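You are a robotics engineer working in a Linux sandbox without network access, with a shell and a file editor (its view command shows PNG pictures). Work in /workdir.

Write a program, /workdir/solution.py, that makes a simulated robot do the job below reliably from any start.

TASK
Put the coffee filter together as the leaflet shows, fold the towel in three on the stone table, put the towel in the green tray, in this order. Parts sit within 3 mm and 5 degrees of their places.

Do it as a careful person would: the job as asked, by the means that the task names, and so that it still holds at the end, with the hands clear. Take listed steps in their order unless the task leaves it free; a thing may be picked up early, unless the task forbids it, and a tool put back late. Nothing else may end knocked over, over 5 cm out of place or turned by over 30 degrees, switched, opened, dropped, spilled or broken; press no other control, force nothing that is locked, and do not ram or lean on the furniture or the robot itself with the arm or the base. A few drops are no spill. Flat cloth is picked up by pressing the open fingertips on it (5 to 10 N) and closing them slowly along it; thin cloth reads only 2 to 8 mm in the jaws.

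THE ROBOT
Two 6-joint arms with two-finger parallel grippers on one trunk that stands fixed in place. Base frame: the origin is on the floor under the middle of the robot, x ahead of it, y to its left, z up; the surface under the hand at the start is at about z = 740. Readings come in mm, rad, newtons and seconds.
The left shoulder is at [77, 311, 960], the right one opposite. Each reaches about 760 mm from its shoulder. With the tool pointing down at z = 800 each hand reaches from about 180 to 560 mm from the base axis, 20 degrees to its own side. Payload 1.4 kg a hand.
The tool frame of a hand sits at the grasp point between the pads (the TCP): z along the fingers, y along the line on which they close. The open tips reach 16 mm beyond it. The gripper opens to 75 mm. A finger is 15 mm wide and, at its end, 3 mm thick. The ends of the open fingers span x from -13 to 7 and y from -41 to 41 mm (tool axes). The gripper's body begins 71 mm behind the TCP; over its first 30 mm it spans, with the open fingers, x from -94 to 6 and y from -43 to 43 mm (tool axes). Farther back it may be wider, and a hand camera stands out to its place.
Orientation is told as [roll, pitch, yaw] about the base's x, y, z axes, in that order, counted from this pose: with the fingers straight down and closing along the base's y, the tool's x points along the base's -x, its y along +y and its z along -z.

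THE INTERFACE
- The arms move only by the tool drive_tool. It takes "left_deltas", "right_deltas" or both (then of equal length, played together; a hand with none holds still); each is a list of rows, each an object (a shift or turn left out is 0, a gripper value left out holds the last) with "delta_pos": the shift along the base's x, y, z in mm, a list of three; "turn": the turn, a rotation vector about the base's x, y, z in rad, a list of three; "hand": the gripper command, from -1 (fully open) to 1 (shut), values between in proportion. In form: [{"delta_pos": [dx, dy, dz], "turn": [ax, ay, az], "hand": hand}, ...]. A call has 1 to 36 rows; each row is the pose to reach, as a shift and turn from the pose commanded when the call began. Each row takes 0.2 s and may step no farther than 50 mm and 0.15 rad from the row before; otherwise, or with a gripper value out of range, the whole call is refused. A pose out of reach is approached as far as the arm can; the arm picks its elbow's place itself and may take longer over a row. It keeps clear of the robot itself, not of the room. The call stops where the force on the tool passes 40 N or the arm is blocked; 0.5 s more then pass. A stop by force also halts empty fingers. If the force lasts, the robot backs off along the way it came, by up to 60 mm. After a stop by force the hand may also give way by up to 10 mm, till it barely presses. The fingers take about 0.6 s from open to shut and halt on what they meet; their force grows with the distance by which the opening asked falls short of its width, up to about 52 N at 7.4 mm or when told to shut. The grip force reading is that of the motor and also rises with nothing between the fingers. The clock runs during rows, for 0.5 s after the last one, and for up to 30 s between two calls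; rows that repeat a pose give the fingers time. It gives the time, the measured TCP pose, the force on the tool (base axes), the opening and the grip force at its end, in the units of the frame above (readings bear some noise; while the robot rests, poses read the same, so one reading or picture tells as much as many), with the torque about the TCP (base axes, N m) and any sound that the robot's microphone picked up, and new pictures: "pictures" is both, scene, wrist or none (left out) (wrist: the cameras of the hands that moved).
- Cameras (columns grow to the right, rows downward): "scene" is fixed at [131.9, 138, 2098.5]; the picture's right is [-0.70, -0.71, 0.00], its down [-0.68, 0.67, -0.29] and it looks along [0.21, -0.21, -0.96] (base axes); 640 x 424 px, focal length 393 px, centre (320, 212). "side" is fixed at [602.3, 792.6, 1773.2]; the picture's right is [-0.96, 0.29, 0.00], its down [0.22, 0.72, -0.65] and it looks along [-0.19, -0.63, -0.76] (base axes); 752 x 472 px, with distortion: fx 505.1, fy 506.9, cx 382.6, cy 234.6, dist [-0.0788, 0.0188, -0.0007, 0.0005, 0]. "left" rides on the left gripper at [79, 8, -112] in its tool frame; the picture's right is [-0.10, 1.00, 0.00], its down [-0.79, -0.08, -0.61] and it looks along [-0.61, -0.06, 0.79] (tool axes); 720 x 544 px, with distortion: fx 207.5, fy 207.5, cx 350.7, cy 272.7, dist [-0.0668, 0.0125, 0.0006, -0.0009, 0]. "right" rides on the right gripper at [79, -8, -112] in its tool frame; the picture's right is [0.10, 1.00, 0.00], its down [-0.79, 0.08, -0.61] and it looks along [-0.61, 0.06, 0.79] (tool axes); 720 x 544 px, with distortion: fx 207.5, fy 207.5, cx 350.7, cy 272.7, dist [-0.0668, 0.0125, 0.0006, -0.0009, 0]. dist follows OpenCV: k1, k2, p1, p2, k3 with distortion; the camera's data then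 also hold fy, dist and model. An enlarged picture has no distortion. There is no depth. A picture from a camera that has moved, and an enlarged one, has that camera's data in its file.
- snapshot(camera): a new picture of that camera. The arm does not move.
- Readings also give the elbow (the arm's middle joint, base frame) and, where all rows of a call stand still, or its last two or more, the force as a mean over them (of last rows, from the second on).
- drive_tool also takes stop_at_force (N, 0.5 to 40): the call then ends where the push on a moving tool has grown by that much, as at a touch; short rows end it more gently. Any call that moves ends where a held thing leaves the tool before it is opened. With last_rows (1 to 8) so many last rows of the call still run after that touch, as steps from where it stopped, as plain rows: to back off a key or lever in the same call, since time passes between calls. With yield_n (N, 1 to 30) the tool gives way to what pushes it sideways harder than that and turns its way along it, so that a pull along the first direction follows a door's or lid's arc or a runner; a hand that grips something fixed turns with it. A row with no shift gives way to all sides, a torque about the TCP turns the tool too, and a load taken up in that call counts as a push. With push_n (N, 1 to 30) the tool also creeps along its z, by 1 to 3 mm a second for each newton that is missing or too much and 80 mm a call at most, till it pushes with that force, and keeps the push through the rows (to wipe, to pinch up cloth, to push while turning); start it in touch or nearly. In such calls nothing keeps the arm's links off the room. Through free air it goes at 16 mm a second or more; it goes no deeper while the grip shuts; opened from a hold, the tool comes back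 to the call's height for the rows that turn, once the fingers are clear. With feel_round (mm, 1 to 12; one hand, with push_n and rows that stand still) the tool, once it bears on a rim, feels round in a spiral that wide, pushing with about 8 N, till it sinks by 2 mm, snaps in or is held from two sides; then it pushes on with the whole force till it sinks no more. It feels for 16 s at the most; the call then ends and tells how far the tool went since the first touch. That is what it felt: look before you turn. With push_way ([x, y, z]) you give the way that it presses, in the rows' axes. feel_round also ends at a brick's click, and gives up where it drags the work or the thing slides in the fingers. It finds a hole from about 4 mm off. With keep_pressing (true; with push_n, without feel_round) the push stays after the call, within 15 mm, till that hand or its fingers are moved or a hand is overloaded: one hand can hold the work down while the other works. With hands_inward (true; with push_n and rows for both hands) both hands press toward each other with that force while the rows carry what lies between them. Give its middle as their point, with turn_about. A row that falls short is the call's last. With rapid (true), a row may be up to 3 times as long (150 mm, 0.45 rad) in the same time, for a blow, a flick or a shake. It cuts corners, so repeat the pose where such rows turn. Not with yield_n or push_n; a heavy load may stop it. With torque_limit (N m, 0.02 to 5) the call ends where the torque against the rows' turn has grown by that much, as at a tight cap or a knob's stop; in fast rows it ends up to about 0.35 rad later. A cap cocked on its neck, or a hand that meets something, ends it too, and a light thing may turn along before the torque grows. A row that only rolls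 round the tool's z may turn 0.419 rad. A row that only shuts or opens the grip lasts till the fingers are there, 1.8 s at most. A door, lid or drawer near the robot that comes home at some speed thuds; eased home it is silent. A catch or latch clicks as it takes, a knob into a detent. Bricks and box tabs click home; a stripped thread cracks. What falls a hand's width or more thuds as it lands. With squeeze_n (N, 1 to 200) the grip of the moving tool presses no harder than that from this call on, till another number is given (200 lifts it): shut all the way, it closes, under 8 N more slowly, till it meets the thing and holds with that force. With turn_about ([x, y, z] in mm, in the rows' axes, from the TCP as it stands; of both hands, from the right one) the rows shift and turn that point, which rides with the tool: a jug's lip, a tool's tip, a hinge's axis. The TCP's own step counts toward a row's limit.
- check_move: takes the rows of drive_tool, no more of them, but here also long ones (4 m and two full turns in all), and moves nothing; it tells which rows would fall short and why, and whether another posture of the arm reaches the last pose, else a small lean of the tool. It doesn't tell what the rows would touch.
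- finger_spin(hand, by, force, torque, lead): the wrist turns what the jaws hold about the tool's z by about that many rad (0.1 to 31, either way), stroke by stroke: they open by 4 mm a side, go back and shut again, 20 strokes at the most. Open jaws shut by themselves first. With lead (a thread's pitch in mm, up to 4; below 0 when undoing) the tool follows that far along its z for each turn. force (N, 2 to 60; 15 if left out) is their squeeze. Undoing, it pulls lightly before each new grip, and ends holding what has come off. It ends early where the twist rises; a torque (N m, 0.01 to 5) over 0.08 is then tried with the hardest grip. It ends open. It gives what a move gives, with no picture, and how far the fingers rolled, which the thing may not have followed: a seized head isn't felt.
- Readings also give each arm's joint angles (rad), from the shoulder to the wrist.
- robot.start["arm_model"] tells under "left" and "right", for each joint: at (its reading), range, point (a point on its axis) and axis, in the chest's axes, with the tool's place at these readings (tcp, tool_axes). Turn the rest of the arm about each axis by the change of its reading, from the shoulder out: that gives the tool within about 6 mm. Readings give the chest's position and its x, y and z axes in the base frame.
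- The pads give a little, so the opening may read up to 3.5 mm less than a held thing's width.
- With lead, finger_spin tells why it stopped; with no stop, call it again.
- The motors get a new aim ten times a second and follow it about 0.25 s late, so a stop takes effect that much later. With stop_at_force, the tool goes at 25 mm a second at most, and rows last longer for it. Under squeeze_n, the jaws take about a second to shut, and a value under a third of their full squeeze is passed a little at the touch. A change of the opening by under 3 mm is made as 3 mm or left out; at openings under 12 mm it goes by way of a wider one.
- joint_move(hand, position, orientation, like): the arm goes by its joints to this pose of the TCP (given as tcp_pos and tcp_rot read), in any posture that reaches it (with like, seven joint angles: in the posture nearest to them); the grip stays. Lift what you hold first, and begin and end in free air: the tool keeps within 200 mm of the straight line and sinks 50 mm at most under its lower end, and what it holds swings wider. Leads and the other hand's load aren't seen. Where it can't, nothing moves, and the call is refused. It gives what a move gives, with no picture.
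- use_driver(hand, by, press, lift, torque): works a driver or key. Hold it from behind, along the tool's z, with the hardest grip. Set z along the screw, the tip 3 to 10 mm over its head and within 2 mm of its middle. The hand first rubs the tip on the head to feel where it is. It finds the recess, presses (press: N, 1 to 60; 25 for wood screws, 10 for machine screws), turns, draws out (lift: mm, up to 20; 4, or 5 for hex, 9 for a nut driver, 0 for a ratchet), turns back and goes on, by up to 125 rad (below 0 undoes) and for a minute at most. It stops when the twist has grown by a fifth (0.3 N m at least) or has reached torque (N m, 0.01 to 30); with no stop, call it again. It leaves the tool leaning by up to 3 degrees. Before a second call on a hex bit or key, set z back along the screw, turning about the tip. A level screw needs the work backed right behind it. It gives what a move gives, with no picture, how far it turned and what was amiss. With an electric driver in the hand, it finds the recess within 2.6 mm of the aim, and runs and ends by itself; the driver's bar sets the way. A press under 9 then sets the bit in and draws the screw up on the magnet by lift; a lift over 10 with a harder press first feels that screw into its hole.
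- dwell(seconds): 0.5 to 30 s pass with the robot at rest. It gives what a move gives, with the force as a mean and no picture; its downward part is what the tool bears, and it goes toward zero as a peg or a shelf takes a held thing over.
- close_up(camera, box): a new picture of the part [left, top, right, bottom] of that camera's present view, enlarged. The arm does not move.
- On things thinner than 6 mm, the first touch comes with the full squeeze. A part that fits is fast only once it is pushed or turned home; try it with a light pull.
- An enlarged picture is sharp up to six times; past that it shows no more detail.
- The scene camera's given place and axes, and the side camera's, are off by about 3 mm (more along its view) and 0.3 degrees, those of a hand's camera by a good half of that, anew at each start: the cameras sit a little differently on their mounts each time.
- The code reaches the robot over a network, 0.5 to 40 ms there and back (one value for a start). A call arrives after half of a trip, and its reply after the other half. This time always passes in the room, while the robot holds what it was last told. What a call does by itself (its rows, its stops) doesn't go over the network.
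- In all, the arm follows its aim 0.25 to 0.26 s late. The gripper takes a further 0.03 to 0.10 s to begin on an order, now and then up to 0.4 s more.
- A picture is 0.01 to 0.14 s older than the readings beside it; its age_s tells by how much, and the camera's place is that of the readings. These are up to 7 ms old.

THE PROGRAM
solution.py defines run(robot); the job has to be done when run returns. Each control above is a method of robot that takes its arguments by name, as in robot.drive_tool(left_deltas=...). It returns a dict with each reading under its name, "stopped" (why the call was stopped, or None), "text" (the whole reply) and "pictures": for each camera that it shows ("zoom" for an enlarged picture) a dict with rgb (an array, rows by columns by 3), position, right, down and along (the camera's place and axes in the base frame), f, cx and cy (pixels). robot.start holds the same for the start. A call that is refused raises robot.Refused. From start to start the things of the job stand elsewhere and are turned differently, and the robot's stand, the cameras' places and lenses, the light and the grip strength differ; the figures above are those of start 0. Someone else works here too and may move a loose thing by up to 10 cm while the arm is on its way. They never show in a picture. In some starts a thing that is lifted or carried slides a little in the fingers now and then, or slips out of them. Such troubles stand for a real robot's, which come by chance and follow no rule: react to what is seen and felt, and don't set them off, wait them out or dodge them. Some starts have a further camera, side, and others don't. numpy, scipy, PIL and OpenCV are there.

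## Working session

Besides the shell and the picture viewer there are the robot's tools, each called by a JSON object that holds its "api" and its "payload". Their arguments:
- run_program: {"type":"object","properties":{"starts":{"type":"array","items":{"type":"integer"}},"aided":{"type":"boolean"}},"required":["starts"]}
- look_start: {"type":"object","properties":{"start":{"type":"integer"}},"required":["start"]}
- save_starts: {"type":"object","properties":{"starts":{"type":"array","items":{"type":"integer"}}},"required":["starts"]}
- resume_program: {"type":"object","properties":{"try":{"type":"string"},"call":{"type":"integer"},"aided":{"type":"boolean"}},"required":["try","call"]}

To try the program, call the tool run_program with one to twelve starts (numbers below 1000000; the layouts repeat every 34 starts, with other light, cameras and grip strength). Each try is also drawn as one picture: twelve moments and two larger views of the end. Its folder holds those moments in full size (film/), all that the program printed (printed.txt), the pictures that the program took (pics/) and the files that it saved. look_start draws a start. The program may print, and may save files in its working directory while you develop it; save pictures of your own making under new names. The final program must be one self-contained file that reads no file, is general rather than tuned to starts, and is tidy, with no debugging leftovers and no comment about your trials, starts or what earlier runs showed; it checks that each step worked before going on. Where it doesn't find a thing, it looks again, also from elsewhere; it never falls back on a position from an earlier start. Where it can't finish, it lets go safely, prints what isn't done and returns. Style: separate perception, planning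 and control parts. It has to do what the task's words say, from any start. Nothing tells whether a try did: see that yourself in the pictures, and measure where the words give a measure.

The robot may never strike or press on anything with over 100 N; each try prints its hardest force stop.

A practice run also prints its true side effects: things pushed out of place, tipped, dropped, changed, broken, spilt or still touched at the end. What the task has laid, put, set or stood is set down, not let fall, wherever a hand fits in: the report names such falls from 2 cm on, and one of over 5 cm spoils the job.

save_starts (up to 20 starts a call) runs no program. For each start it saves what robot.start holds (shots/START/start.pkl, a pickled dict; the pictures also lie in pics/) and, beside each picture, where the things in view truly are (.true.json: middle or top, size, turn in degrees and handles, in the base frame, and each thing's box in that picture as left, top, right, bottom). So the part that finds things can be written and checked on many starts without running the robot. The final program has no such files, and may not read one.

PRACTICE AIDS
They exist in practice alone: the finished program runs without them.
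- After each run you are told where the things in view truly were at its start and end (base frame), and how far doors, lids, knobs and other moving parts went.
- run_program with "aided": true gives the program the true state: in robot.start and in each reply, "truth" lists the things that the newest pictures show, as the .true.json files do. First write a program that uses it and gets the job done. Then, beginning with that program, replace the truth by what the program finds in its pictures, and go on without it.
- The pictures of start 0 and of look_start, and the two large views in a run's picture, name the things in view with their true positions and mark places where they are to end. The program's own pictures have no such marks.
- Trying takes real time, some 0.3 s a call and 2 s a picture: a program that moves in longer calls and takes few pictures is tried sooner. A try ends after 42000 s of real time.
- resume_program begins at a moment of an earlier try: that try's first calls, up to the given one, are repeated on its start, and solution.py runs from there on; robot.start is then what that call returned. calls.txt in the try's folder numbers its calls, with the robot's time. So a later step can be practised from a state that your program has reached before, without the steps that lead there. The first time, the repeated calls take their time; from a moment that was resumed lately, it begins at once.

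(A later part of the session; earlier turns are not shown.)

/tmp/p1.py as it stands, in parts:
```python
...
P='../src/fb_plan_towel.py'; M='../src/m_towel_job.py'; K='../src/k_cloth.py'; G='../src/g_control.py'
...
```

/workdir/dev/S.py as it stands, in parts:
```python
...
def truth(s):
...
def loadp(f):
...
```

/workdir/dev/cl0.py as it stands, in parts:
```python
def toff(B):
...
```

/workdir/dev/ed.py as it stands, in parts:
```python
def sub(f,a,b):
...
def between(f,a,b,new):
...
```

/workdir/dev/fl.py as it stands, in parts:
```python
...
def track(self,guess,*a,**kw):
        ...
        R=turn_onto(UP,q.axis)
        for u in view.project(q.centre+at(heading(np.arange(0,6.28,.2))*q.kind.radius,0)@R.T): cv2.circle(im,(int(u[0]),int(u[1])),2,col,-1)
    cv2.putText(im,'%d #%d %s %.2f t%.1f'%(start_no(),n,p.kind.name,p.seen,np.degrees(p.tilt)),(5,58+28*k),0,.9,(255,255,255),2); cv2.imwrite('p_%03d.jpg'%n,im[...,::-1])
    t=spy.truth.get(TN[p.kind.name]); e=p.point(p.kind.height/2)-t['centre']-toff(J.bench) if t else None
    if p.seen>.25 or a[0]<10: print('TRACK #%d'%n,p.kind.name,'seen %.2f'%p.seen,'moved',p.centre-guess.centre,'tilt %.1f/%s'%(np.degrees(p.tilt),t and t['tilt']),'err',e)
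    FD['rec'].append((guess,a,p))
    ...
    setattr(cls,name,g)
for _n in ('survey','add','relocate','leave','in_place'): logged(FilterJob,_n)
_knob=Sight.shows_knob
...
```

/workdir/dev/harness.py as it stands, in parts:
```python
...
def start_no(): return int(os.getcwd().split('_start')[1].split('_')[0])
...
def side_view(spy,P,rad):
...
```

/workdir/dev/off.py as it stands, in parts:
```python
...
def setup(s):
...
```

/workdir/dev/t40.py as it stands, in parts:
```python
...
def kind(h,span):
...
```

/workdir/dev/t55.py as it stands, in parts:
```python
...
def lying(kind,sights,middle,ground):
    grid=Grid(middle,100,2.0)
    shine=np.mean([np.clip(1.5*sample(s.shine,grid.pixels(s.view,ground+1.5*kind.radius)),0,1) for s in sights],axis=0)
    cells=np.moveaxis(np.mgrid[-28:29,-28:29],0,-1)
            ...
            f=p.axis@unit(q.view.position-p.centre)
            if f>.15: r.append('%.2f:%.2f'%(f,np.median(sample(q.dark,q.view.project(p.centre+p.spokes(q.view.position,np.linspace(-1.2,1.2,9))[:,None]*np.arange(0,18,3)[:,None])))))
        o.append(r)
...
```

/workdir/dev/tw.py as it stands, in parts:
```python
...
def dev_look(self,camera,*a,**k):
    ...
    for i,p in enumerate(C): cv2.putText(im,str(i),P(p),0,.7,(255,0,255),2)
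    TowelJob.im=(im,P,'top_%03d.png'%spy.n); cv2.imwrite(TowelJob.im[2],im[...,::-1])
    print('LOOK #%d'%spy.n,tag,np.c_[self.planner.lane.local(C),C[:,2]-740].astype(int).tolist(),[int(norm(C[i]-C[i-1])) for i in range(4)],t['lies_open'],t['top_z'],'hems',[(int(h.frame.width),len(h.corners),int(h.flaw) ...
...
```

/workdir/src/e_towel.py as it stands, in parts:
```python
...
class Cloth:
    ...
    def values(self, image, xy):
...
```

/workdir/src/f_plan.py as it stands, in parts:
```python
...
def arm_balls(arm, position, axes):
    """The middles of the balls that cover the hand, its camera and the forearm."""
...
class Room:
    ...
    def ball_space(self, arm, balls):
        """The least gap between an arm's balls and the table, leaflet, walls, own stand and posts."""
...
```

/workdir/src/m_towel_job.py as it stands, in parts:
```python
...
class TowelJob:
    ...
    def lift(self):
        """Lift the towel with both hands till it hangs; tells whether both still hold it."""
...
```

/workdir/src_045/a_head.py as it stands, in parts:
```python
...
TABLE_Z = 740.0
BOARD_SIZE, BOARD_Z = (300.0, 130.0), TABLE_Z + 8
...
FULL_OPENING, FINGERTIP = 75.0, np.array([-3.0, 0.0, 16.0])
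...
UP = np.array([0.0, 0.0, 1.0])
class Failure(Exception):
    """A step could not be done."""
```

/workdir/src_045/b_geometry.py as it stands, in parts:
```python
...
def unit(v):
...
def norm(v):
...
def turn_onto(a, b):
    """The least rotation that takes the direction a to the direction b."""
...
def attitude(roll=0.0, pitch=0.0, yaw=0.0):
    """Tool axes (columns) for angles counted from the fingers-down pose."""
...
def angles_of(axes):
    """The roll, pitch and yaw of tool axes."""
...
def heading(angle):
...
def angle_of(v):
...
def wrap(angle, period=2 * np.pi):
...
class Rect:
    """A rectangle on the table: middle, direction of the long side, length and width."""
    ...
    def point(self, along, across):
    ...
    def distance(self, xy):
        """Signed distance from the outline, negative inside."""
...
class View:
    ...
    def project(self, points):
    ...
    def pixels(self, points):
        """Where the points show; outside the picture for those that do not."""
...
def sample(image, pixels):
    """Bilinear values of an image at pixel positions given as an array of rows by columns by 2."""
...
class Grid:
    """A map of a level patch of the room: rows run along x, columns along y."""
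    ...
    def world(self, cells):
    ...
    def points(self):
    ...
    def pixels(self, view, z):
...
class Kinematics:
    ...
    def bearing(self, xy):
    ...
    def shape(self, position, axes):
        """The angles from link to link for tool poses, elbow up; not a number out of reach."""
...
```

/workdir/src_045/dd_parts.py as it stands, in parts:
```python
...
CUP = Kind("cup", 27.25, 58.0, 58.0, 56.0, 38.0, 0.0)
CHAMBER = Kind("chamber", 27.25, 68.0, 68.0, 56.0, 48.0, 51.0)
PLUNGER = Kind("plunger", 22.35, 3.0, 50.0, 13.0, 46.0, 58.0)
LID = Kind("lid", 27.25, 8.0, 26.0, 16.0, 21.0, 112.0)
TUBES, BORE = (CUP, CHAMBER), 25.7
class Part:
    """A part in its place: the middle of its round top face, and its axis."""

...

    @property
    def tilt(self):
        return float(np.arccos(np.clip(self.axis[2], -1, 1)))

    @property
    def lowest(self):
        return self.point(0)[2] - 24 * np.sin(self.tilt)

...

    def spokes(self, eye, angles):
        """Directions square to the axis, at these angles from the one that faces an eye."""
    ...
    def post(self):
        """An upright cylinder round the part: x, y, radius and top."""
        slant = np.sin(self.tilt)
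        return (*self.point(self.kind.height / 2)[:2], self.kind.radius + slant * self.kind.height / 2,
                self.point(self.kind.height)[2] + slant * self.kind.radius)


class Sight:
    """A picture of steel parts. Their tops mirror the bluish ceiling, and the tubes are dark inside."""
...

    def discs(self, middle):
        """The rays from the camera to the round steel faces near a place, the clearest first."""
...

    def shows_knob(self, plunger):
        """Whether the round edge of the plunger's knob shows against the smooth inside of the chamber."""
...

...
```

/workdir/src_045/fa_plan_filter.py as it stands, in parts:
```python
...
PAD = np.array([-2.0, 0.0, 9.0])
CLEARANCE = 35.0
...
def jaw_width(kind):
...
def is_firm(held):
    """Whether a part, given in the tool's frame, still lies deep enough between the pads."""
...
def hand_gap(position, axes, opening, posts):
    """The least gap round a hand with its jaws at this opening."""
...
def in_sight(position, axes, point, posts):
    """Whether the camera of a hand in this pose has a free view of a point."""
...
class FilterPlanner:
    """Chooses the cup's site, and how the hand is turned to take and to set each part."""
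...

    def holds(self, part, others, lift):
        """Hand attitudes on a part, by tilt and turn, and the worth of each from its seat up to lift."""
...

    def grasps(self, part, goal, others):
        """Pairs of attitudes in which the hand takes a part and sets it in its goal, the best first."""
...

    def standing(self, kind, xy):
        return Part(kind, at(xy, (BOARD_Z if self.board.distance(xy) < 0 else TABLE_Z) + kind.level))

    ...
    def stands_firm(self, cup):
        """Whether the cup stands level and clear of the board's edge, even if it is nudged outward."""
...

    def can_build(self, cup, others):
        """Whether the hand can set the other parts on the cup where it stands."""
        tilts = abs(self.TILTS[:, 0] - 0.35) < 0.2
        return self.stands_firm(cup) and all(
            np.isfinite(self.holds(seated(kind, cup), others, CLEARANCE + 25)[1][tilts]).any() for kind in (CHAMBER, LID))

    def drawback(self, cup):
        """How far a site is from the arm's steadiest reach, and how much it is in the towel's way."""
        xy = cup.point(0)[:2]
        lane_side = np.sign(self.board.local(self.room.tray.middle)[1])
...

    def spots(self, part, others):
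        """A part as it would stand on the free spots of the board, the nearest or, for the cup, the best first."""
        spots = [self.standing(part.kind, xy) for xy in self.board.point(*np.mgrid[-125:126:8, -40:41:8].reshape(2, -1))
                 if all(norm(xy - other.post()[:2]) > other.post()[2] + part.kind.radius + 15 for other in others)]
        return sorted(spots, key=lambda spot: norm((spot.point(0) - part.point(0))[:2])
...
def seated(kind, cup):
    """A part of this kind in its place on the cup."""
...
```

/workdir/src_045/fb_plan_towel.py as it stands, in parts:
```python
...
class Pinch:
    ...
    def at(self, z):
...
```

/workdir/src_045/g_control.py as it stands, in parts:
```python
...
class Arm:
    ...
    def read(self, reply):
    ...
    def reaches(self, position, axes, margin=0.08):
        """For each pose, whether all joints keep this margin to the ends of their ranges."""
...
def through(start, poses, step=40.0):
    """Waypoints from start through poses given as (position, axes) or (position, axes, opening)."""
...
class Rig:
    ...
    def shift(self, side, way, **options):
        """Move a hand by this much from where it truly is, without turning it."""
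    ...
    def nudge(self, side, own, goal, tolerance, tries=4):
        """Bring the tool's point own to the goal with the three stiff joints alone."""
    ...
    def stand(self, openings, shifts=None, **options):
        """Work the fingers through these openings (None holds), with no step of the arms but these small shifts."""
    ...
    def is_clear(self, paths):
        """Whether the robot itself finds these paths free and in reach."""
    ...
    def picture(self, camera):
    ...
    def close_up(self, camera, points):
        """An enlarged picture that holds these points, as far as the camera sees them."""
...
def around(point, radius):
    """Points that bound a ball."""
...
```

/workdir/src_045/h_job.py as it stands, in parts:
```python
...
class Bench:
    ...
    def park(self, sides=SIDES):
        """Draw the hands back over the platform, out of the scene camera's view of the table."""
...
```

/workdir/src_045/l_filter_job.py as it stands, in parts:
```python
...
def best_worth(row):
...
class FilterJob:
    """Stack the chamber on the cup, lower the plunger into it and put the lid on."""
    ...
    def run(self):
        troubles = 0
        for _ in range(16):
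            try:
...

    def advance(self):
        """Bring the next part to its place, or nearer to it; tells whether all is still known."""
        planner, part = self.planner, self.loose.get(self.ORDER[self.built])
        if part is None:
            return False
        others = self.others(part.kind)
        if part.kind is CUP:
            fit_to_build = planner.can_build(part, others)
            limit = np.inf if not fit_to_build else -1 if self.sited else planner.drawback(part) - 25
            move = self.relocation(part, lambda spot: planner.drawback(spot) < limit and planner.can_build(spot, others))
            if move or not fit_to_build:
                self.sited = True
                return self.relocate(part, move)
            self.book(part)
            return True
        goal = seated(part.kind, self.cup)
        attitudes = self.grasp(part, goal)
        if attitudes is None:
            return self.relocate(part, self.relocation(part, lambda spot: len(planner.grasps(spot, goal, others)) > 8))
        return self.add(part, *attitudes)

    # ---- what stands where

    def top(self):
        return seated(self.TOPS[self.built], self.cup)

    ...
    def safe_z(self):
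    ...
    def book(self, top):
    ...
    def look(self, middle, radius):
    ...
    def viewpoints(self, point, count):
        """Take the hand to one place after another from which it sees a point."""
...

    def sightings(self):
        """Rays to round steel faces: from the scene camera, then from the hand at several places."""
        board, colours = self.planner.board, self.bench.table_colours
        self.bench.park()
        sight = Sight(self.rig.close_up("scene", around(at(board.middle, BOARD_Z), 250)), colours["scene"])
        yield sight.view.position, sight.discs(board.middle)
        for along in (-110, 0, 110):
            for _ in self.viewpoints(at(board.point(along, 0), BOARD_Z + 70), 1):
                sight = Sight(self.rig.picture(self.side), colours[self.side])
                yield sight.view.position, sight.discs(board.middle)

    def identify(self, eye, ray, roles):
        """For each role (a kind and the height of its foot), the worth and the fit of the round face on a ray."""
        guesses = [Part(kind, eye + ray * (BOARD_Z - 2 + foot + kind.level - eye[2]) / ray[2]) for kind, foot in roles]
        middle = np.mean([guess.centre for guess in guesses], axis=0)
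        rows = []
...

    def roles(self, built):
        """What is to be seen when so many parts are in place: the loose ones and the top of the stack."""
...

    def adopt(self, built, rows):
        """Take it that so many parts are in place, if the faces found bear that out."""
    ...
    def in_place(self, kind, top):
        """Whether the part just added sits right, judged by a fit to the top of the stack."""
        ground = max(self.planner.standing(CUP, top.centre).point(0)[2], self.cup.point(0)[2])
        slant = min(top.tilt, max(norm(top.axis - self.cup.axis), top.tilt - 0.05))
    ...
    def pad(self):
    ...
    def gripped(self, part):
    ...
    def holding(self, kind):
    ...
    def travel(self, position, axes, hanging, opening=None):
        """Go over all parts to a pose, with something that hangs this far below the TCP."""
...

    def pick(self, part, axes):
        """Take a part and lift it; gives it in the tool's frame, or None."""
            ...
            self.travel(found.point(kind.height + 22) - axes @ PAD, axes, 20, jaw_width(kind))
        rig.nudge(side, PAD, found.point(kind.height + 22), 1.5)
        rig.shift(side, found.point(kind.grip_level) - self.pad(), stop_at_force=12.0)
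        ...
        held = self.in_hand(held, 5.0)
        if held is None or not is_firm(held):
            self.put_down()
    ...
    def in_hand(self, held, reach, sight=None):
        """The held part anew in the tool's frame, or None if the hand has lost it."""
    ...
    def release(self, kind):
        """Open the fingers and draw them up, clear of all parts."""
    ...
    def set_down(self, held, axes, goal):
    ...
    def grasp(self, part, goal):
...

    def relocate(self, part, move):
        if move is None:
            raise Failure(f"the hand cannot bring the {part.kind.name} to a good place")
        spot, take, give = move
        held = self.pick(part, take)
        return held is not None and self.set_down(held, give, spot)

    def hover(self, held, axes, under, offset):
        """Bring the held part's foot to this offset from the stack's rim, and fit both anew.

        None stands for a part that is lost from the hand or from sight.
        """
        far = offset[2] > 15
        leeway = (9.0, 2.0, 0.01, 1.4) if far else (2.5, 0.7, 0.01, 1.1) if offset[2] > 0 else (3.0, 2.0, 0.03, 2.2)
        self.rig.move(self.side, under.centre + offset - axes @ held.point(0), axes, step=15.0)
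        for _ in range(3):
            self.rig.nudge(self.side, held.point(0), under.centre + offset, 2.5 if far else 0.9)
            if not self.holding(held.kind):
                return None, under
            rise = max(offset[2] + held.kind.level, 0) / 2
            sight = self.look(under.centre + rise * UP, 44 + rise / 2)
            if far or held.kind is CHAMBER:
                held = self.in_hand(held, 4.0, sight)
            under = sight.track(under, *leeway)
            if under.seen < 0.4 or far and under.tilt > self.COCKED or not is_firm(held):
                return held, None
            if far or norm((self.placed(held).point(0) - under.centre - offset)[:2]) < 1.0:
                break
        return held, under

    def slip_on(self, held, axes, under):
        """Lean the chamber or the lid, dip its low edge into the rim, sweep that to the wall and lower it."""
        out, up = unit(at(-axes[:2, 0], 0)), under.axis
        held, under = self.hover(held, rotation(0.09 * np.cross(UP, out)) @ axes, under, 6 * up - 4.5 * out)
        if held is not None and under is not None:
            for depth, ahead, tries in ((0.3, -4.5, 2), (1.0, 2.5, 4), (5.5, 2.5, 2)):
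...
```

View /workdir/dev/m.png

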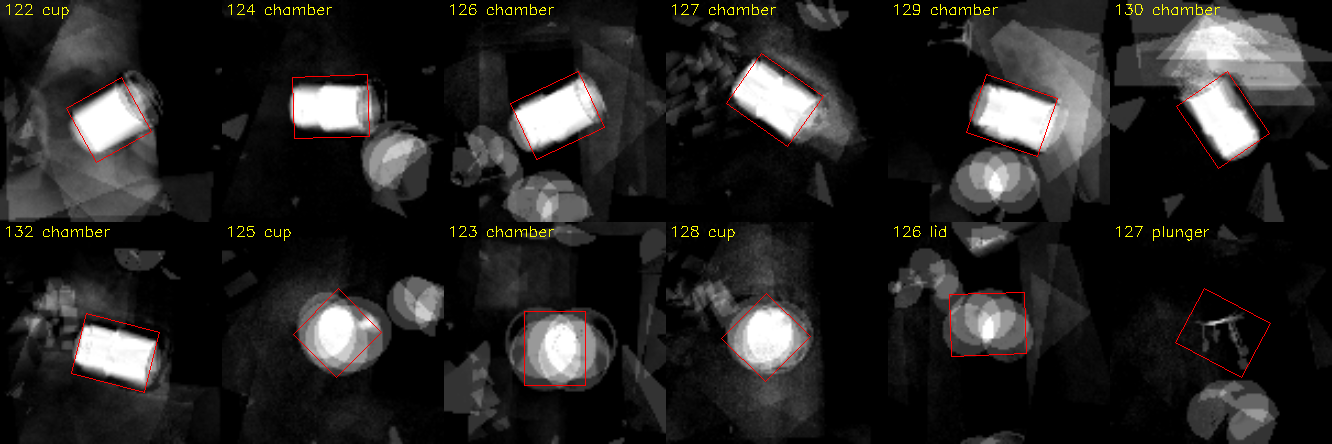

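```bash
cd /workdir/dev; python3 - <<'E'
import re
s=open('t55.py').read()
s=s.replace("if f>.15: r.append('%.2f:%.2f'%(f,np.median(sample(q.dark,q.view.project(p.centre+p.spokes(q.view.position,np.linspace(-1.2,1.2,9))[:,None]*np.arange(0,18,3)[:,None])))))","u=q.view.project(p.centre+p.spokes(q.view.position,np.linspace(-3.14,3.14,18))[:,None]*np.arange(2,17,3)[:,None])\n            if f>.1: r.append('%.2f:d%.2f,s%.2f'%(f,np.median(sample(q.dark,u)),np.median(sample(q.shine,u))))")
s=s.replace("shine=np.mean([np.clip(1.5*sample(s.shine,grid.pixels(s.view,ground+1.5*kind.radius)),0,1) for s in sights],axis=0)","shine=np.percentile([np.clip(1.5*sample(s.shine,grid.pixels(s.view,ground+1.5*kind.radius)),0,1) for s in sights],25,axis=0).astype(np.float32)")
open('t55.py','w').write(s)
E
python3 t55.py
```

```text
122 cup 5 score 0.82 err [ 9.01 -1.06] z -4 a 2.08 ['0.28:d0.52,s0.63', '0.43:d0.65,s-0.30', '0.26:d0.63,s0.78'] ['0.15:d0.05,s-0.01']
124 chamber 5 score 0.82 err [ 1.12 -1.16] z -3 a 1.60 ['0.36:d0.75,s0.31', '0.36:d0.75,s0.28'] ['0.33:d0.26,s-0.30']
126 chamber 5 score 0.93 err [-0.29  4.89] z 0 a 1.96 ['0.33:d0.44,s0.81', '0.34:d0.38,s0.91'] ['0.36:d0.56,s-0.30']
127 chamber 5 score 0.93 err [0.43 5.58] z 0 a 0.96 ['0.15:d0.13,s1.20', '0.36:d0.55,s0.29'] ['0.31:d0.17,s-0.30', '0.40:d0.13,s-0.30']
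129 chamber 5 score 0.88 err [0.37 9.88] z 0 a 1.20 ['0.32:d0.30,s0.76'] ['0.39:d0.65,s-0.30', '0.43:d0.58,s-0.30']
130 chamber 5 score 0.83 err [3.01 0.33] z 0 a 0.68 ['0.33:d0.10,s-0.30'] ['0.29:d0.86,s1.28', '0.37:d1.22,s0.39']
132 chamber 5 score 0.91 err [-0.6   2.25] z 0 a 1.32 ['0.24:d0.50,s0.36', '0.38:d0.64,s-0.16'] ['0.23:d0.27,s-0.30', '0.39:d0.26,s-0.30']
125 cup 5 score 0.69 err [-7.97 -1.86] z -6 a 2.52 ['0.35:d0.27,s-0.30', '0.33:d0.27,s-0.30'] []
123 chamber 5 score 0.58 err [7.65 1.47] z -6 a 0.00 [] ['0.29:d0.38,s-0.30', '0.22:d0.14,s-0.10']
128 cup 5 score 0.74 err [ 9.29 -1.66] z -1 a 2.72 ['0.44:d0.07,s-0.17', '0.26:d0.07,s-0.18', '0.29:d0.03,s-0.11'] []
126 lid 5 score 0.16 err [-25.03  -3.07] z 15 a 0.00 [] ['0.29:d0.36,s-0.30', '0.14:d0.17,s-0.30']
127 plunger 5 score 0.02 err [18.68 -3.19] z 14 a 0.20 [] ['0.33:d0.12,s-0.30', '0.46:d0.20,s-0.30', '0.29:d0.23,s-0.30']
```

```bash
cd /workdir/dev; cat > t56.py <<'E'
from off import *
def freedom(P,grips,axes,opening,posts):
    w=[]
    for g in grips:
        pos=g-axes@PAD; space=np.nan_to_num(P.room.ball_space(P.arm,arm_balls(P.arm,pos,axes)))
        room=np.minimum(hand_gap(pos,axes,opening,posts),space-3); w.append(np.where(P.arm.reaches(pos,axes)&(room>0),np.minimum(room,12),-np.inf))
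    return np.min(w,axis=0)
T_=np.arange(-1.2,1.31,.1)[:,None]
for s in (0,6,21):
    T,rig,B,sc=setup(s); B.posts=[]; P=FilterPlanner(B.room,rig.arms); b=P.board; print(s,'board',b.middle,'base',P.arm.kinematics.base)
    for al in (-110,0,110):
        xy=b.point(al,0); be=P.arm.kinematics.bearing(xy); print(' at',xy.astype(int),'reach %d'%norm(xy-P.arm.kinematics.base))
        for z,nm in ((28,'lying'),(48,'stand')):
            o=[]
            for tu in (-2.4,-2,-1.6,-1.2,-.8,-.4,0,.4,.8,1.2,1.6,2,2.4):
                ax=attitude(0.,-T_[:,0],be+tu); g=at(xy,BOARD_Z+z); w=freedom(P,[g,g+35*UP],ax,75,[]); t=T_[np.isfinite(w),0]
                o.append('%4.1f..%3.1f'%(t.min(),t.max()) if len(t) else '    -    ')
            print('   ',nm,*o)
E
python3 t56.py
```

```text
0 board [372. 206.] base [ 60. 300.]
 at [262 206] reach 222
    lying     -      0.1..0.1 -0.2..0.6 -1.0..1.0 -0.9..0.9 -0.8..0.1 -0.8..0.1 -0.8..0.1 -0.9..0.1 -1.0..0.1 -1.0..0.6 -1.0..0.1     -    
    stand     -     -0.1..0.1 -0.3..0.6 -1.0..1.0 -0.9..1.1 -0.7..0.3 -0.7..0.3 -0.7..0.3 -0.9..0.3 -1.0..0.3 -1.1..0.6 -1.1..0.1 -0.4..-0.4
 at [372 206] reach 325
    lying     -     -1.0..0.1 -1.0..0.7 -0.9..1.0 -0.6..1.0 -0.5..1.0 -0.4..1.0 -0.5..1.0 -0.6..1.0 -0.9..1.0 -1.0..0.7 -1.0..0.1     -    
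    stand     -     -1.1..0.1 -1.1..0.7 -0.8..1.1 -0.6..1.1 -0.4..1.1 -0.4..1.0 -0.4..1.1 -0.6..1.1 -0.8..1.1 -1.1..0.7 -1.1..0.1     -    
 at [482 206] reach 432
    lying     -     -1.0..0.1 -1.0..0.8 -0.5..1.0 -0.2..1.0 -0.1..1.0 -0.1..1.0 -0.1..1.0 -0.2..1.0 -0.5..1.0 -1.0..0.8 -1.0..0.1     -    
    stand     -     -1.1..0.1 -1.0..0.8 -0.4..1.1 -0.2..1.1 -0.1..1.1 -0.1..1.1 -0.1..1.1 -0.2..1.1 -0.4..1.1 -1.0..0.8 -1.1..0.1     -    
6 board [453. 300.] base [ 59.88 300.02]
 at [343 292] reach 283
    lying -0.9..-0.8 -1.0..0.1 -1.0..0.7 -1.0..1.0 -0.7..1.0 -0.6..0.9 -0.6..0.7 -0.6..0.9 -0.7..1.0 -1.0..1.0 -1.0..0.7 -1.0..0.1 -1.0..-0.8
    stand -1.0..-0.8 -1.1..0.1 -1.1..0.7 -0.9..1.1 -0.7..1.1 -0.6..0.9 -0.5..0.7 -0.6..0.9 -0.7..1.1 -0.9..1.1 -1.1..0.7 -1.1..0.1 -1.1..-0.8
 at [453 300] reach 393
    lying     -     -1.0..0.1 -1.0..0.8 -0.6..1.0 -0.4..1.0 -0.3..1.0 -0.2..1.0 -0.3..1.0 -0.4..1.0 -0.6..1.0 -1.0..0.8 -1.0..0.1     -    
    stand     -     -1.1..0.1 -1.1..0.8 -0.6..1.1 -0.3..1.1 -0.2..1.1 -0.2..1.1 -0.2..1.1 -0.3..1.1 -0.6..1.1 -1.1..0.8 -1.1..0.1     -    
 at [562 307] reach 502
    lying     -     -1.0..0.1 -0.5..0.6  0.1..1.0  0.1..1.0  0.2..1.0  0.2..1.0  0.2..1.0  0.1..1.0  0.1..1.0 -0.5..0.6 -1.0..0.1     -    
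    stand     -     -1.1..0.1 -0.4..0.5  0.1..1.1  0.2..1.1  0.2..1.1  0.2..1.1  0.2..1.1  0.2..1.1  0.1..1.1 -0.4..0.5 -1.1..0.1     -    
21 board [432. 350.] base [ 60. 300.]
 at [322 355] reach 268
    lying -0.9..-0.6 -1.0..0.1 -1.0..0.7 -1.0..1.0 -0.8..0.8 -0.6..0.3 -0.6..0.4 -0.6..0.8 -0.8..1.0 -1.0..1.0 -1.0..0.7 -1.0..0.1     -    
    stand -1.0..-0.6 -1.1..0.1 -1.1..0.7 -1.0..1.1 -0.7..0.8 -0.6..0.4 -0.6..0.4 -0.6..0.8 -0.7..1.1 -1.0..1.1 -1.1..0.7 -1.1..0.1     -    
 at [432 350] reach 375
    lying     -     -1.0..0.1 -1.0..0.8 -0.7..1.0 -0.4..1.0 -0.3..1.0 -0.3..1.0 -0.3..1.0 -0.4..1.0 -0.7..1.0 -1.0..0.8 -1.0..0.1     -    
    stand     -     -1.1..0.1 -1.1..0.8 -0.7..1.1 -0.4..1.1 -0.3..1.1 -0.3..1.1 -0.3..1.1 -0.4..1.1 -0.7..1.1 -1.1..0.8 -1.1..0.1     -    
 at [541 344] reach 483
    lying     -     -1.0..0.1 -0.8..0.8 -0.1..1.0  0.0..1.0  0.1..1.0  0.1..1.0  0.1..1.0  0.0..1.0 -0.1..1.0 -0.8..0.8 -1.0..0.1     -    
    stand     -     -1.1..0.1 -0.7..0.7 -0.1..1.1  0.1..1.1  0.1..1.1  0.1..1.1  0.1..1.1  0.1..1.1 -0.1..1.1 -0.7..0.7 -1.1..0.1     -    
```

```bash
cd /workdir/dev; sed -n 140,290p ../src/g_control.py
```

```text
        sizes = []
        for side, plan in plans.items():
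            poses = [self.arms[side].kinematics.forward(entry[0]) for entry in plan]
            sizes.append([max(norm(p1 - p0) / 49, norm(rotvec(r1 @ r0.T)) / 0.147)
                          for (p0, r0), (p1, r1) in zip(poses, poses[1:])])
        parts = [1 if size < 1 else int(np.ceil(1.2 * size)) for size in np.max(sizes, axis=0)]
        return {side: [(a[0] + (b[0] - a[0]) * (k + 1) / n, b[1], b[2])
                       for a, b, n in zip(plan, plan[1:], parts) for k in range(n)] for side, plan in plans.items()}

    def play(self, paths, reversal=1.0, **options):
        """Move the hands together along paths of equal length; tells whether they got to the ends."""
        plans = {side: [(*entry, point[2]) for entry, point in zip(self.arms[side].commands(path, reversal), path)]
                 for side, path in paths.items()}
        whole = True
        while whole and any(plans.values()):
            plans = self.divided(plans)
            count = max(map(len, plans.values()))
            size = int(np.ceil(count / np.ceil(count / 36)))
            whole = self.play_rows({side: plan[:size] for side, plan in plans.items()}, options)
            plans = {side: plan[size:] for side, plan in plans.items()}
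        for side, path in paths.items():
            self.arms[side].aim = path[-1][:2] if whole else self.arms[side].pose
        return whole

    def play_rows(self, plans, options):
        before, whole = {side: self.arms[side].joints for side in plans}, True
        self.drive({side: self.rows(self.arms[side], [row[0] for row in plan], [row[2] for row in plan])
                    for side, plan in plans.items()}, options)
        for side, plan in plans.items():
            arm = self.arms[side]
            short = self.cut_short or norm(arm.kinematics.forward(plan[-1][0])[0] - arm.read_pose[0]) > 25
            command, lean, _ = min(plan, key=lambda row: norm(row[0] - arm.joints)) if short else plan[-1]
            arm.arrived(command, lean, abs(arm.joints - before[side]) > 0.003, not short)
            whole &= not short
        return whole

    def drive(self, rows, options):
        try:
            self.take(self.robot.drive_tool(**{side + "_deltas": rows[side] for side in rows}, **options))
        except self.robot.Refused as refusal:
            raise Failure(f"a move was refused ({refusal})") from refusal

    def move(self, side, position=None, axes=None, opening=None, step=40.0, **options):
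        return self.play({side: line(self.arms[side].aim, position, axes, opening, step)}, **options)

    def move_all(self, poses, step=40.0, **options):
        """Take several hands through their poses, in step with each other from pose to pose."""
        paths = {side: [] for side in poses}
        for goals in zip(*poses.values()):
            starts = {side: paths[side][-1] if paths[side] else self.arms[side].aim for side in poses}
            count = max(len(line(starts[side], *goal, step=step)) for side, goal in zip(poses, goals))
            for side, goal in zip(poses, goals):
                paths[side] += line(starts[side], *goal, count=count)
        return self.play(paths, **options)

    def settle(self, poses, tolerance=1.5, tries=3):
        """Work off what friction has left between the hands and their poses."""
        for _ in range(tries):
            paths = {}
            for side, (position, axes) in poses.items():
                p, r = self.arms[side].pose
                if norm(p - position) > tolerance or norm(rotvec(r @ axes.T)) > 0.012 * tolerance:
                    self.arms[side].unsure = True
                    self.arms[side].lead = self.arms[side].lean * Arm.FRICTION
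                    paths[side] = line((p, r), position, axes, step=15.0)
            if not paths:
                break
            self.play(paths, reversal=0.75)

    def shift(self, side, way, **options):
        """Move a hand by this much from where it truly is, without turning it."""
        start = self.arms[side].pose
        return self.play({side: line(start, start[0] + way, step=10.0)}, **options)

    def nudge(self, side, own, goal, tolerance, tries=4):
        """Bring the tool's point own to the goal with the three stiff joints alone."""
        arm = self.arms[side]
        for attempt in range(tries):
            self.rest()
            position, axes, points, hinges = arm.kinematics.chain(arm.angles)
            point = position + axes @ own
            if norm((goal - point) * [1, 1, 0.6]) < tolerance:
                break
            step = np.linalg.solve(np.cross(hinges[:3], point - points[:3]).T, goal - point)
            self.play({side: [(*arm.kinematics.forward(arm.angles + np.r_[step, 0, 0, 0]), None)]},
                      reversal=0.7 if attempt == 0 else 0.35)

    def stand(self, openings, shifts=None, **options):
        """Work the fingers through these openings (None holds), with no step of the arms but these small shifts."""
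        rows = {side: [{} if w is None else {"hand": grip_command(w)} for w in widths]
                for side, widths in openings.items()}
        for side in shifts or ():
            for row, shift in zip(rows[side], shifts[side]):
                row["delta_pos"] = shift.tolist()
        self.drive(rows, options)
        if "push_n" in options:
            for side in openings:
                arm = self.arms[side]
                arm.aim, arm.unsure = arm.pose, True

    def is_clear(self, paths):
        """Whether the robot itself finds these paths free and in reach."""
        rows = {}
        for side, path in paths.items():
            arm = self.arms[side]
            commands = [command for command, _ in arm.commands(path[::-1][::1 + len(path) // 36][::-1], 0.0)]
            rows[side + "_deltas"] = self.rows(arm, commands, [None] * len(commands))
        try:
            return "short" not in self.robot.check_move(**rows)["text"]
        except self.robot.Refused:
            return False

    def true_view(self, camera, view):
        if camera == "scene":
            return correct_scene(view, self.scene_error)
        arm = self.arms[camera]
        return arm.errors.correct(view, arm.joints, arm.lean)

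    def lens(self, camera):
        """A camera as it now truly stands, without a new picture."""
        if camera == "scene":
            return self.true_view(camera, self.lenses[camera])
        position, axes = self.arms[camera].read_pose
        return self.true_view(camera, self.lenses[camera].moved(axes, position))

    def raw_picture(self, camera):
        self.rest()
        return View(self.robot.snapshot(camera=camera)["pictures"][camera])

    def picture(self, camera):
        return self.true_view(camera, self.raw_picture(camera))

    def close_up(self, camera, points):
        """An enlarged picture that holds these points, as far as the camera sees them."""
        self.rest()
        lens = self.lens(camera)
        pixels = np.clip(lens.project(points), 0, lens.size)
        low, high = pixels.min(0), pixels.max(0)
        half = lens.size * np.clip(np.max((high - low) / lens.size), 1 / 6, 0.95) / 2
        middle = np.clip((low + high) / 2, half, lens.size - half)
        box = [int(round(v)) for v in np.r_[middle - half, middle + half]]
        return self.true_view(camera, View(self.robot.close_up(camera=camera, box=box)["pictures"]["zoom"]))


def around(point, radius):
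    """Points that bound a ball."""
    return np.asarray(point, float) + radius * np.r_[np.eye(3), -np.eye(3)]
```

```bash
cd /workdir/dev; cp -r ../src ../src_046; cat > /tmp/p.py <<'E'
from ed import *
# ---- perception
sub('dd_parts.py','''    @property
    def lowest(self):''','''    @property
    def lies(self):
        return self.tilt > 1.0

    @property
    def lowest(self):''')
sub('dd_parts.py','''        slant = np.sin(self.tilt)
        return (*self.point(self.kind.height / 2)[:2], self.kind.radius + slant * self.kind.height / 2,
                self.point(self.kind.height)[2] + slant * self.kind.radius)

''','''        kind, slant = self.kind, np.sin(self.tilt)
        radius = np.hypot(kind.radius, kind.height / 2) if self.lies else kind.radius + slant * kind.height / 2
        return *self.point(kind.height / 2)[:2], radius, self.point(kind.height)[2] + slant * kind.radius

    def shines_on(self, eye, ray):
        """Whether its round top face, or its flank if it lies, is what shows on a ray."""
        middle = self.point(self.kind.height / 2) if self.lies else self.centre
        return norm(np.cross(middle - eye, ray)) < (32 if self.lies else 22)


def mean_under(image, mask):
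    """For each pixel, the mean of an image under a mask centred on it."""
    return cv2.filter2D(image, -1, (mask / mask.sum()).astype(np.float32))

''')
between('dd_parts.py','    def discs(self','    def shows_knob','''    def shine_map(self, grid, z):
        return np.clip(1.5 * sample(self.shine, grid.pixels(self.view, z)), 0, 1)

    def discs(self, middle, half, table):
        """The rays from the camera to the round steel faces on the table round a place, the clearest first."""
        grid = Grid(middle, half, 2.0)
        shine, radii = self.shine_map(grid, BOARD_Z + 35), np.hypot(*np.mgrid[-19:20, -19:20]) * grid.step
        score = mean_under(shine, radii < 23) - 1.2 * mean_under(shine, (radii > 31) & (radii < 38))
        score, rays = cv2.GaussianBlur(score, (0, 0), 2) * (table.distance(grid.points() + 40 * table.along) < 0), []
        while score.max() > 0.2 and len(rays) < 7:
            cell = cv2.minMaxLoc(score)[3]
            rays.append(unit(at(grid.world(cell), BOARD_Z + 35) - self.view.position))
            cv2.circle(score, cell, 19, 0, -1)
        return rays

    def end_shine(self, tube):
        """How much the end of a tube shines, or None if it is turned away."""
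        if tube.axis @ unit(self.view.position - tube.centre) < 0.2:
            return None
        spokes = tube.spokes(self.view.position, np.arange(18) * np.pi / 9)[:, None] * np.arange(2, 17, 3)[:, None]
        return float(np.percentile(sample(self.shine, self.view.project(tube.centre + spokes)), 70))

''')
s=open('../src/dd_parts.py').read()
s+='''

def lying_tube(kind, sights, middle, ground):
    """The tube on its side that best fits the shine of its flank in several pictures of a place.

    Of its ends, the mouth shines too, while the foot mirrors the warm ground.
    """
    grid, offsets, fits = Grid(middle, 90, 2.0), Grid((0, 0), 56, 2.0).points(), []
    shine = np.mean([sight.shine_map(grid, ground + 1.5 * kind.radius) for sight in sights], axis=0)
    near = np.linalg.norm(grid.points() - middle[:2], axis=-1) < 35
    for angle in np.arange(0, np.pi, 0.04):
        gaps = Rect((0, 0), angle, kind.height, 38).distance(offsets)
        _, score, _, cell = cv2.minMaxLoc((mean_under(shine, gaps < 0) - mean_under(shine, abs(gaps - 7.5) < 3.5)) * near)
        fits.append((score, at(grid.world(cell), ground + kind.grip_width / 2), at(heading(angle), 0)))
    score, middle, axis = max(fits, key=by_worth)
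    tubes = [Part(kind, middle + sense * kind.height / 2 * axis, sense * axis, score) for sense in (1, -1)]
    shines = [[sight.end_shine(tube) for sight in sights] for tube in tubes]
    return tubes[np.argmax([max((value for value in values if value is not None), default=-0.1) for values in shines])]
'''
open('../src/dd_parts.py','w').write(s)
# ---- planning
between('fa_plan_filter.py','    def holds(self','    def grasps(self','''    def freedom(self, kind, grips, axes, others):
        """For each attitude, the room round a hand with its pads at these points; -inf where it has none."""
        worth, posts = [], [other.post() for other in others]
        for grip in grips:
            position = grip - axes @ PAD
            space = np.nan_to_num(self.room.ball_space(self.arm, arm_balls(self.arm, position, axes)))
            room = np.minimum(hand_gap(position, axes, jaw_width(kind), posts), space - 3)
            worth.append(np.where(self.arm.reaches(position, axes) & (room > 0), np.minimum(room, 12), -np.inf))
        return np.min(worth, axis=0)

    def holds(self, part, others, lift):
        """Hand attitudes on a part, by tilt and turn, and the worth of each from its seat up to lift."""
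        yaws = self.arm.kinematics.bearing(part.centre) + self.TURNS
        axes = turn_onto(UP, part.axis) @ attitude(0.0, -self.TILTS, yaws)
        grips = [part.point(part.kind.grip_level + level) for level in (0.0, lift)]
        watched = in_sight(grips[1] - axes @ PAD, axes, part.centre, [other.post() for other in others])
        return axes, (self.freedom(part.kind, grips, axes, others) + 6 * watched
                      - 20 * abs(self.TILTS - 0.3) - 2 * abs(self.TURNS))

''')
sub('fa_plan_filter.py','''    def standing(self, kind, xy):''','''    def rightings(self, tube, others):
        """Moves that stand a fallen tube up, the best first, then those that lay it across the arm's reach for that.

        A move gives the attitudes in which the hand takes the tube and sets it down, and where the pads then are.
        """
        kind, kinematics, moves = tube.kind, self.arm.kinematics, []
        grip, tilts, turns = tube.point(kind.grip_level), np.arange(-1.0, 1.01, 0.1)[:, None], np.linspace(-1.4, 1.4, 5)
        take_turns = wrap(angle_of(tube.axis) + [0, np.pi] - kinematics.bearing(grip))
        takes = attitude(0.0, -tilts, kinematics.bearing(grip) + take_turns)
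        take_worth = self.freedom(kind, [grip + rise * UP for rise in (0, 40, 80)], takes, others) - 6 * abs(tilts)
        for spot in [spot for spot in self.spots(tube, others) if self.board.distance(spot.centre) < -32][::8]:
            gives = attitude(0.0, -tilts, kinematics.bearing(spot.centre) + turns)
            grips = [spot.point(level) for level in (kind.radius, kind.grip_level, kind.grip_level + 60)]
            laid, stood = (self.freedom(kind, grips[first:], gives, others) - 6 * abs(tilts)
                           - abs(norm(spot.centre[:2] - kinematics.base) - 350) / 15 for first in (0, 1))
            for i, j in np.argwhere(np.isfinite(take_worth) & (abs(take_turns) < 2.0)):
                lean = np.arccos(np.clip(gives[..., 2, :] @ (tube.axis @ takes[i, j]), -1, 1))
                across = (abs(lean - np.pi / 2) < 0.05) & (abs(turns) > 1.3)
                worth = np.where(lean < 0.4, stood - 40 * lean, np.where(across, laid - 100, -np.inf))
                worth += take_worth[i, j] - 4 * abs(turns - take_turns[j])
                best = np.unravel_index(worth.argmax(), worth.shape)
                height = kind.grip_level * np.cos(lean[best]) + kind.radius * np.sin(lean[best])
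                moves.append((worth[best], takes[i, j], gives[best], spot.point(height)))
        return [move[1:] for move in sorted(moves, key=by_worth, reverse=True) if np.isfinite(move[0])]

    def standing(self, kind, xy):''')
between('fa_plan_filter.py','    def can_build(self','    def drawback','''    def can_build(self, cup, others):
        """Whether the hand can set the other parts on the cup where it stands, and see its rim meanwhile."""
        tilts, bearing = abs(self.TILTS[:, 0] - 0.35) < 0.2, self.arm.kinematics.bearing(cup.centre)
        near_rim = cup.centre - at(CUP.radius * heading(bearing), 0)
        return (self.stands_firm(cup) and in_sight(cup.centre + 70 * UP, attitude(0.0, -0.4, bearing), near_rim, [])
                and all(np.isfinite(self.holds(seated(kind, cup), others, CLEARANCE + 25)[1][tilts]).any()
                        for kind in (CHAMBER, LID)))

''')
sub('fa_plan_filter.py','other.post()[2] + part.kind.radius + 15 for other in others)]','other.post()[2] + part.post()[2] + 15 for other in others)]')
# ---- job
between('l_filter_job.py','    def advance(self','    # ---- what stands where','''    def advance(self):
        """Bring the next part to its place, or nearer to it; tells whether all is still known."""
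        planner = self.planner
        part = next((part for part in self.loose.values() if part.lies), self.loose.get(self.ORDER[self.built]))
        if part is None:
            return False
        if part.lies:
            return self.stand_up(part)
        others = self.others(part.kind)
        if part.kind is CUP:
            fit_to_build = planner.can_build(part, others)
            limit = np.inf if not fit_to_build else -1 if self.sited else planner.drawback(part) - 25
            move = self.relocation(part, lambda spot: planner.drawback(spot) < limit and planner.can_build(spot, others))
            if move or not fit_to_build:
                self.sited = self.relocate(part, move)
                return self.sited
            self.book(part)
            return True
        goal = seated(part.kind, self.cup)
        attitudes = self.grasp(part, goal)
        if attitudes is None:
            return self.relocate(part, self.relocation(part, lambda spot: len(planner.grasps(spot, goal, others)) > 8))
        return self.add(part, *attitudes)

''')
between('l_filter_job.py','    def sightings(self','    def identify(self','''    def sightings(self):
        """Rays to round steel faces: from the scene camera, from the hand at several places, and farther afield."""
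        board, table, colours = self.planner.board, self.bench.table, self.bench.table_colours
        self.bench.park()
        scene = Sight(self.rig.close_up("scene", around(at(board.middle, BOARD_Z), 250)), colours["scene"])
        yield scene.view.position, scene.discs(board.middle, 280, table)
        for along in (-110, 0, 110):
            for _ in self.viewpoints(at(board.point(along, 0), BOARD_Z + 70), 1):
                sight = Sight(self.rig.picture(self.side), colours[self.side])
                yield sight.view.position, sight.discs(board.middle, 280, table)
        self.bench.park()
        scene = Sight(self.rig.picture("scene"), colours["scene"])
        yield scene.view.position, scene.discs(table.middle, 560, table)

''')
between('l_filter_job.py','    def roles(self','    def adopt(self','''    def identify_fallen(self, eye, ray, roles):
        """The same for a tube that lies on its side."""
        middle = eye + ray * (BOARD_Z + 35 - eye[2]) / ray[2]
        sights, ground = [self.look(middle, 80) for _ in self.viewpoints(middle, 5)], self.planner.ground(middle)
        tubes = {kind: lying_tube(kind, sights, middle, ground) for kind in TUBES if len(sights) > 2}
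        return {(kind, foot): (tubes[kind].seen - 0.32, tubes[kind]) if kind in tubes and not foot else (-1.0, None)
                for kind, foot in roles}

    def roles(self, built):
        """What is to be seen when so many parts are in place: the loose ones and the top of the stack."""
        top = [(self.TOPS[built], self.TOPS[built].seat)] if built else []
        return [(kind, 0.0) for kind in self.ORDER[built:]] + top

    def survey(self):
        """Find the loose parts and the stack, on which the next part may have come to lie, or which may be down."""
        states = [self.built, self.built + 1, 0] if self.built > 1 else [0, 2] if self.built else [0]
        roles, rows = list(dict.fromkeys(role for built in states for role in self.roles(built))), []
        for eye, rays in self.sightings():
            for identify in (self.identify, self.identify_fallen):
                for ray in rays:
                    if not any(max(row.values(), key=by_worth)[1].shines_on(eye, ray) for row in rows):
                        rows += [row for row in [identify(eye, ray, roles)] if best_worth(row) > 0.3]
                        if self.adopt(states[0], rows):
                            return
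                if any(self.adopt(built, rows) for built in states[1:]):
                    return
        raise Failure("a part of the filter is not to be found")

''')
sub('fa_plan_filter.py','''    def standing(self, kind, xy):
        return Part(kind, at(xy, (BOARD_Z if self.board.distance(xy) < 0 else TABLE_Z) + kind.level))''','''    def ground(self, xy):
        return BOARD_Z if self.board.distance(xy) < 0 else TABLE_Z

    def standing(self, kind, xy):
        return Part(kind, at(xy, self.ground(xy) + kind.level))''')
sub('l_filter_job.py','max(self.planner.standing(CUP, top.centre).point(0)[2], self.cup','max(self.planner.ground(top.centre), self.cup')
between('l_filter_job.py','''        rig.nudge(side, PAD, found.point(kind.height + 22), 1.5)''','''        if held is None or not is_firm(held):''','''        held = self.in_hand(self.grip(found, (kind.height + 22 - kind.grip_level) * found.axis), 5.0)
''')
sub('l_filter_job.py','''    def pick(self, part, axes):''','''    def grip(self, part, approach):
        """Come in from this offset, shut the fingers on a part and lift it; gives it in the tool's frame."""
        rig, side, grip = self.rig, self.side, part.point(part.kind.grip_level)
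        rig.nudge(side, PAD, grip + approach, 1.5)
        rig.shift(side, grip - self.pad(), stop_at_force=12.0)
        rig.nudge(side, PAD, grip, 1.2, 3)
        held, self.carried = self.gripped(part), part.kind
        rig.stand({side: [0.0]}, squeeze_n=20.0)
        rig.stand({side: [0.0] * 2}, squeeze_n=45.0)
        rig.shift(side, 20 * unit(approach))
        return held

    def pick(self, part, axes):''')
between('l_filter_job.py','    def relocate(self','    def hover(self','''    def relocate(self, part, move):
        """Take a part to a spot or, if there is no such move, a neighbour out of its way; tells whether that went well."""
        neighbours = sorted((other for other in self.loose.values() if other is not part and not other.lies),
                            key=lambda other: norm(other.centre - part.centre))
        place = part.post()[:2]
        while move is None:
            if not neighbours or norm(neighbours[0].centre[:2] - place) > 130:
                raise Failure("the hand has no room to take a part of the filter")
            part = neighbours.pop(0)
            move = self.relocation(part, lambda spot: norm(spot.centre[:2] - place) > 135)
        spot, take, give = move
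        held = self.pick(part, take)
        return held is not None and self.set_down(held, give, spot)

    def stand_up(self, tube):
        """Set a fallen tube on its foot, or lay it where that can be done. It then has to be found anew."""
        kind, z = tube.kind, self.safe_z() + 50
        grip = tube.point(kind.grip_level)
        for take, give, goal in self.planner.rightings(tube, self.others(kind))[:30]:
            poses = [(at(point, level) - axes @ PAD, axes) for point, level, axes in (
                (grip, z, take), (grip, grip[2], take), (grip, z, take), (goal, z, give), (goal, goal[2], give))]
            if self.rig.is_clear({self.side: through(self.arm.aim, poses, 80.0)}):
                break
        else:
            return self.relocate(tube, None)
        self.travel(grip + 45 * UP - take @ PAD, take, 50, FULL_OPENING)
        self.grip(tube, 45 * UP)
        if self.holding(kind):
            self.travel(goal + 20 * UP - give @ PAD, give, 50)
            self.rig.nudge(self.side, PAD, goal + 14 * UP, 2.0)
            self.rig.shift(self.side, -22 * UP, stop_at_force=10.0)
        self.release(kind)
        return False

''')
sub('l_filter_job.py','for _ in range(16):','for _ in range(20):')
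sub('./fl.py',"('survey','add','relocate','leave','in_place')","('survey','add','relocate','leave','in_place','stand_up')")
E
PYTHONPATH=.:$PYTHONPATH python3 /tmp/p.py
cat >> fl.py <<'E'
_lt=lying_tube
def lying_tube(kind,sights,middle,ground):
    p=_lt(kind,sights,middle,ground); J=FD['J']; t=J.rig.robot.truth.get(TN[kind.name]); n=J.rig.robot.n
    print('LYING #%d'%n,kind.name,len(sights),'seen %.2f'%p.seen,'at',p.point(kind.height/2),'axis',p.axis,'err',t and p.point(kind.height/2)-t['centre']-toff(J.bench),t and t['tilt'])
    pickle.dump(([s.view for s in sights],middle,ground,J.bench.table_colours[J.side],dict(J.rig.robot.truth),toff(J.bench)),open('ly_%03d.pkl'%n,'wb')); return p
_grip,_rel=FilterJob.grip,FilterJob.release
def snap(J,tag):
    side_view(J.rig.robot,J.pad(),110); im=J.rig.robot.last['pictures']['zoom']['rgb']; w=im.shape[1]; im=np.clip(cv2.resize(im[:,w//2-236:w//2+236],(441,441))*1.3,0,255).astype(np.uint8)
    cv2.putText(im,'%d #%d %s'%(start_no(),J.rig.robot.n,tag),(4,432),0,.8,(255,255,255),2); cv2.imwrite('top_%03d.png'%J.rig.robot.n,im[...,::-1])
def dev_grip(J,part,a):
    h=_grip(J,part,a)
    if part.lies: print('RIGHT take',np.round(angles_of(J.arm.aim[1]),2),'op',J.arm.opening); snap(J,'took')
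    return h
def dev_rel(J,kind):
    up=sys._getframe(1).f_code.co_name=='stand_up'
    if up: print('RIGHT give',np.round(angles_of(J.arm.aim[1]),2),'op',J.arm.opening,J.rig.stopped); snap(J,'set')
    _rel(J,kind)
    if up: J.rig.robot.snapshot(camera=J.side); print('RIGHT then',J.rig.robot.truth[TN[kind.name]]['tilt'])
FilterJob.grip,FilterJob.release=dev_grip,dev_rel
E
cat > t57.py <<'E'
from off import *
TN={'cup':'plain filter cup','chamber':'pierced filter chamber'}; K={'cup':CUP,'chamber':CHAMBER}
for s,k in ((122,'cup'),(124,'chamber'),(126,'chamber'),(127,'chamber'),(129,'chamber'),(130,'chamber'),(132,'chamber')):
    name,ax,T,to,views,sc,col,side,slabs=loadp(f'../runs/046_start{s}/fallen_{k}.pkl'); c=np.array(T[TN[k]]['centre'])+to
    _,rig,B,_=setup(s%34); B.slabs=slabs; B.posts=[]; P=FilterPlanner(B.room,rig.arms)
    S=[Sight(v,col[side]) for v in views]; t0=time.time(); p=lying_tube(K[k],S,c+[5,5,0],P.ground(c)); t1=time.time()
    others=[Part(kd,np.array(T[n]['centre'])+to+(kd.level-kd.height/2)*UP) for kd,n in ((CUP,TN['cup']),(CHAMBER,TN['chamber']),(PLUNGER,'filter plunger'),(LID,'filter lid')) if kd is not K[k]]
    m=P.rightings(p,others); print(s,'seen %.2f'%p.seen,p.axis,ax,len(m),'%.1f %.1fs'%(t1-t0,time.time()-t1),*([angles_of(m[0][0]),angles_of(m[0][1]),m[0][2],'lean %.2f'%np.arccos((m[0][1]@m[0][0].T@p.axis)[2])] if m else []))
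rng=np.random.default_rng(0); n=dict(direct=0,lay=0,none=0)
for k in range(150):
    _,rig,B,_=setup(int(rng.choice([0,1,3,6,9,12,21,27]))) if k%10==0 else (0,rig,B,0); B.posts=[]; P=FilterPlanner(B.room,rig.arms); xy=P.board.point(rng.uniform(-160,170),rng.uniform(-130,130)); a=at(heading(rng.uniform(0,6.28)),0)
    p=Part(CHAMBER,at(xy,P.ground(xy)+28)+34*a,a); m=P.rightings(p,[]); r='none' if not m else 'direct' if (m[0][1]@m[0][0].T@p.axis)[2]>.9 else 'lay'; n[r]+=1
    if r=='none': print(r,xy.astype(int),a)
print(n)
E
python3 t57.py
```

```text
122 seen 0.67 [-0.49  0.87  0.  ] [-0.53  0.78  0.33] 140 0.2 0.1s [ 0.   -0.7  -1.06] [ 0.    0.9  -1.54] [421.01 248.19 786.78] lean 0.03
124 seen 0.82 [-0.03  1.    0.  ] [-0.02  0.9   0.43] 126 0.2 0.1s [ 0.   -0.2  -1.54] [ 0.    1.   -1.57] [380.87 245.17 802.61] lean 0.37
126 seen 0.81 [-0.42  0.91  0.  ] [-0.41  0.91  0.09] 243 0.2 0.1s [ 0.   -0.9  -1.14] [ 0.    0.6  -1.25] [298.68 335.61 797.81] lean 0.07
127 seen 0.78 [0.57 0.82 0.  ] [ 0.53  0.85 -0.02] 25 0.2 0.0s [0.   0.2  0.96] [-0.   -1.    0.59] [363.15 267.95 802.61] lean 0.37
129 seen 0.72 [0.32 0.95 0.  ] [0.33 0.91 0.23] 26 0.2 0.0s [0.   0.6  1.24] [-0.   -1.    1.18] [391.55 226.71 796.78] lean 0.03
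130 seen 0.77 [-0.83 -0.56 -0.  ] [ 0.18  0.98 -0.07] 74 0.2 0.1s [0.  0.1 0.6] [0.   0.1  1.58] [394.48 361.49 775.25] lean 1.57
132 seen 0.81 [0.25 0.97 0.  ] [0.25 0.94 0.24] 605 0.2 0.2s [0.   0.5  1.32] [ 0.   -1.    0.84] [408.81 348.98 797.81] lean 0.07
none [197 302] [-1.   -0.08  0.  ]
none [559 395] [-0.27  0.96  0.  ]
{'direct': 115, 'lay': 33, 'none': 2}
```

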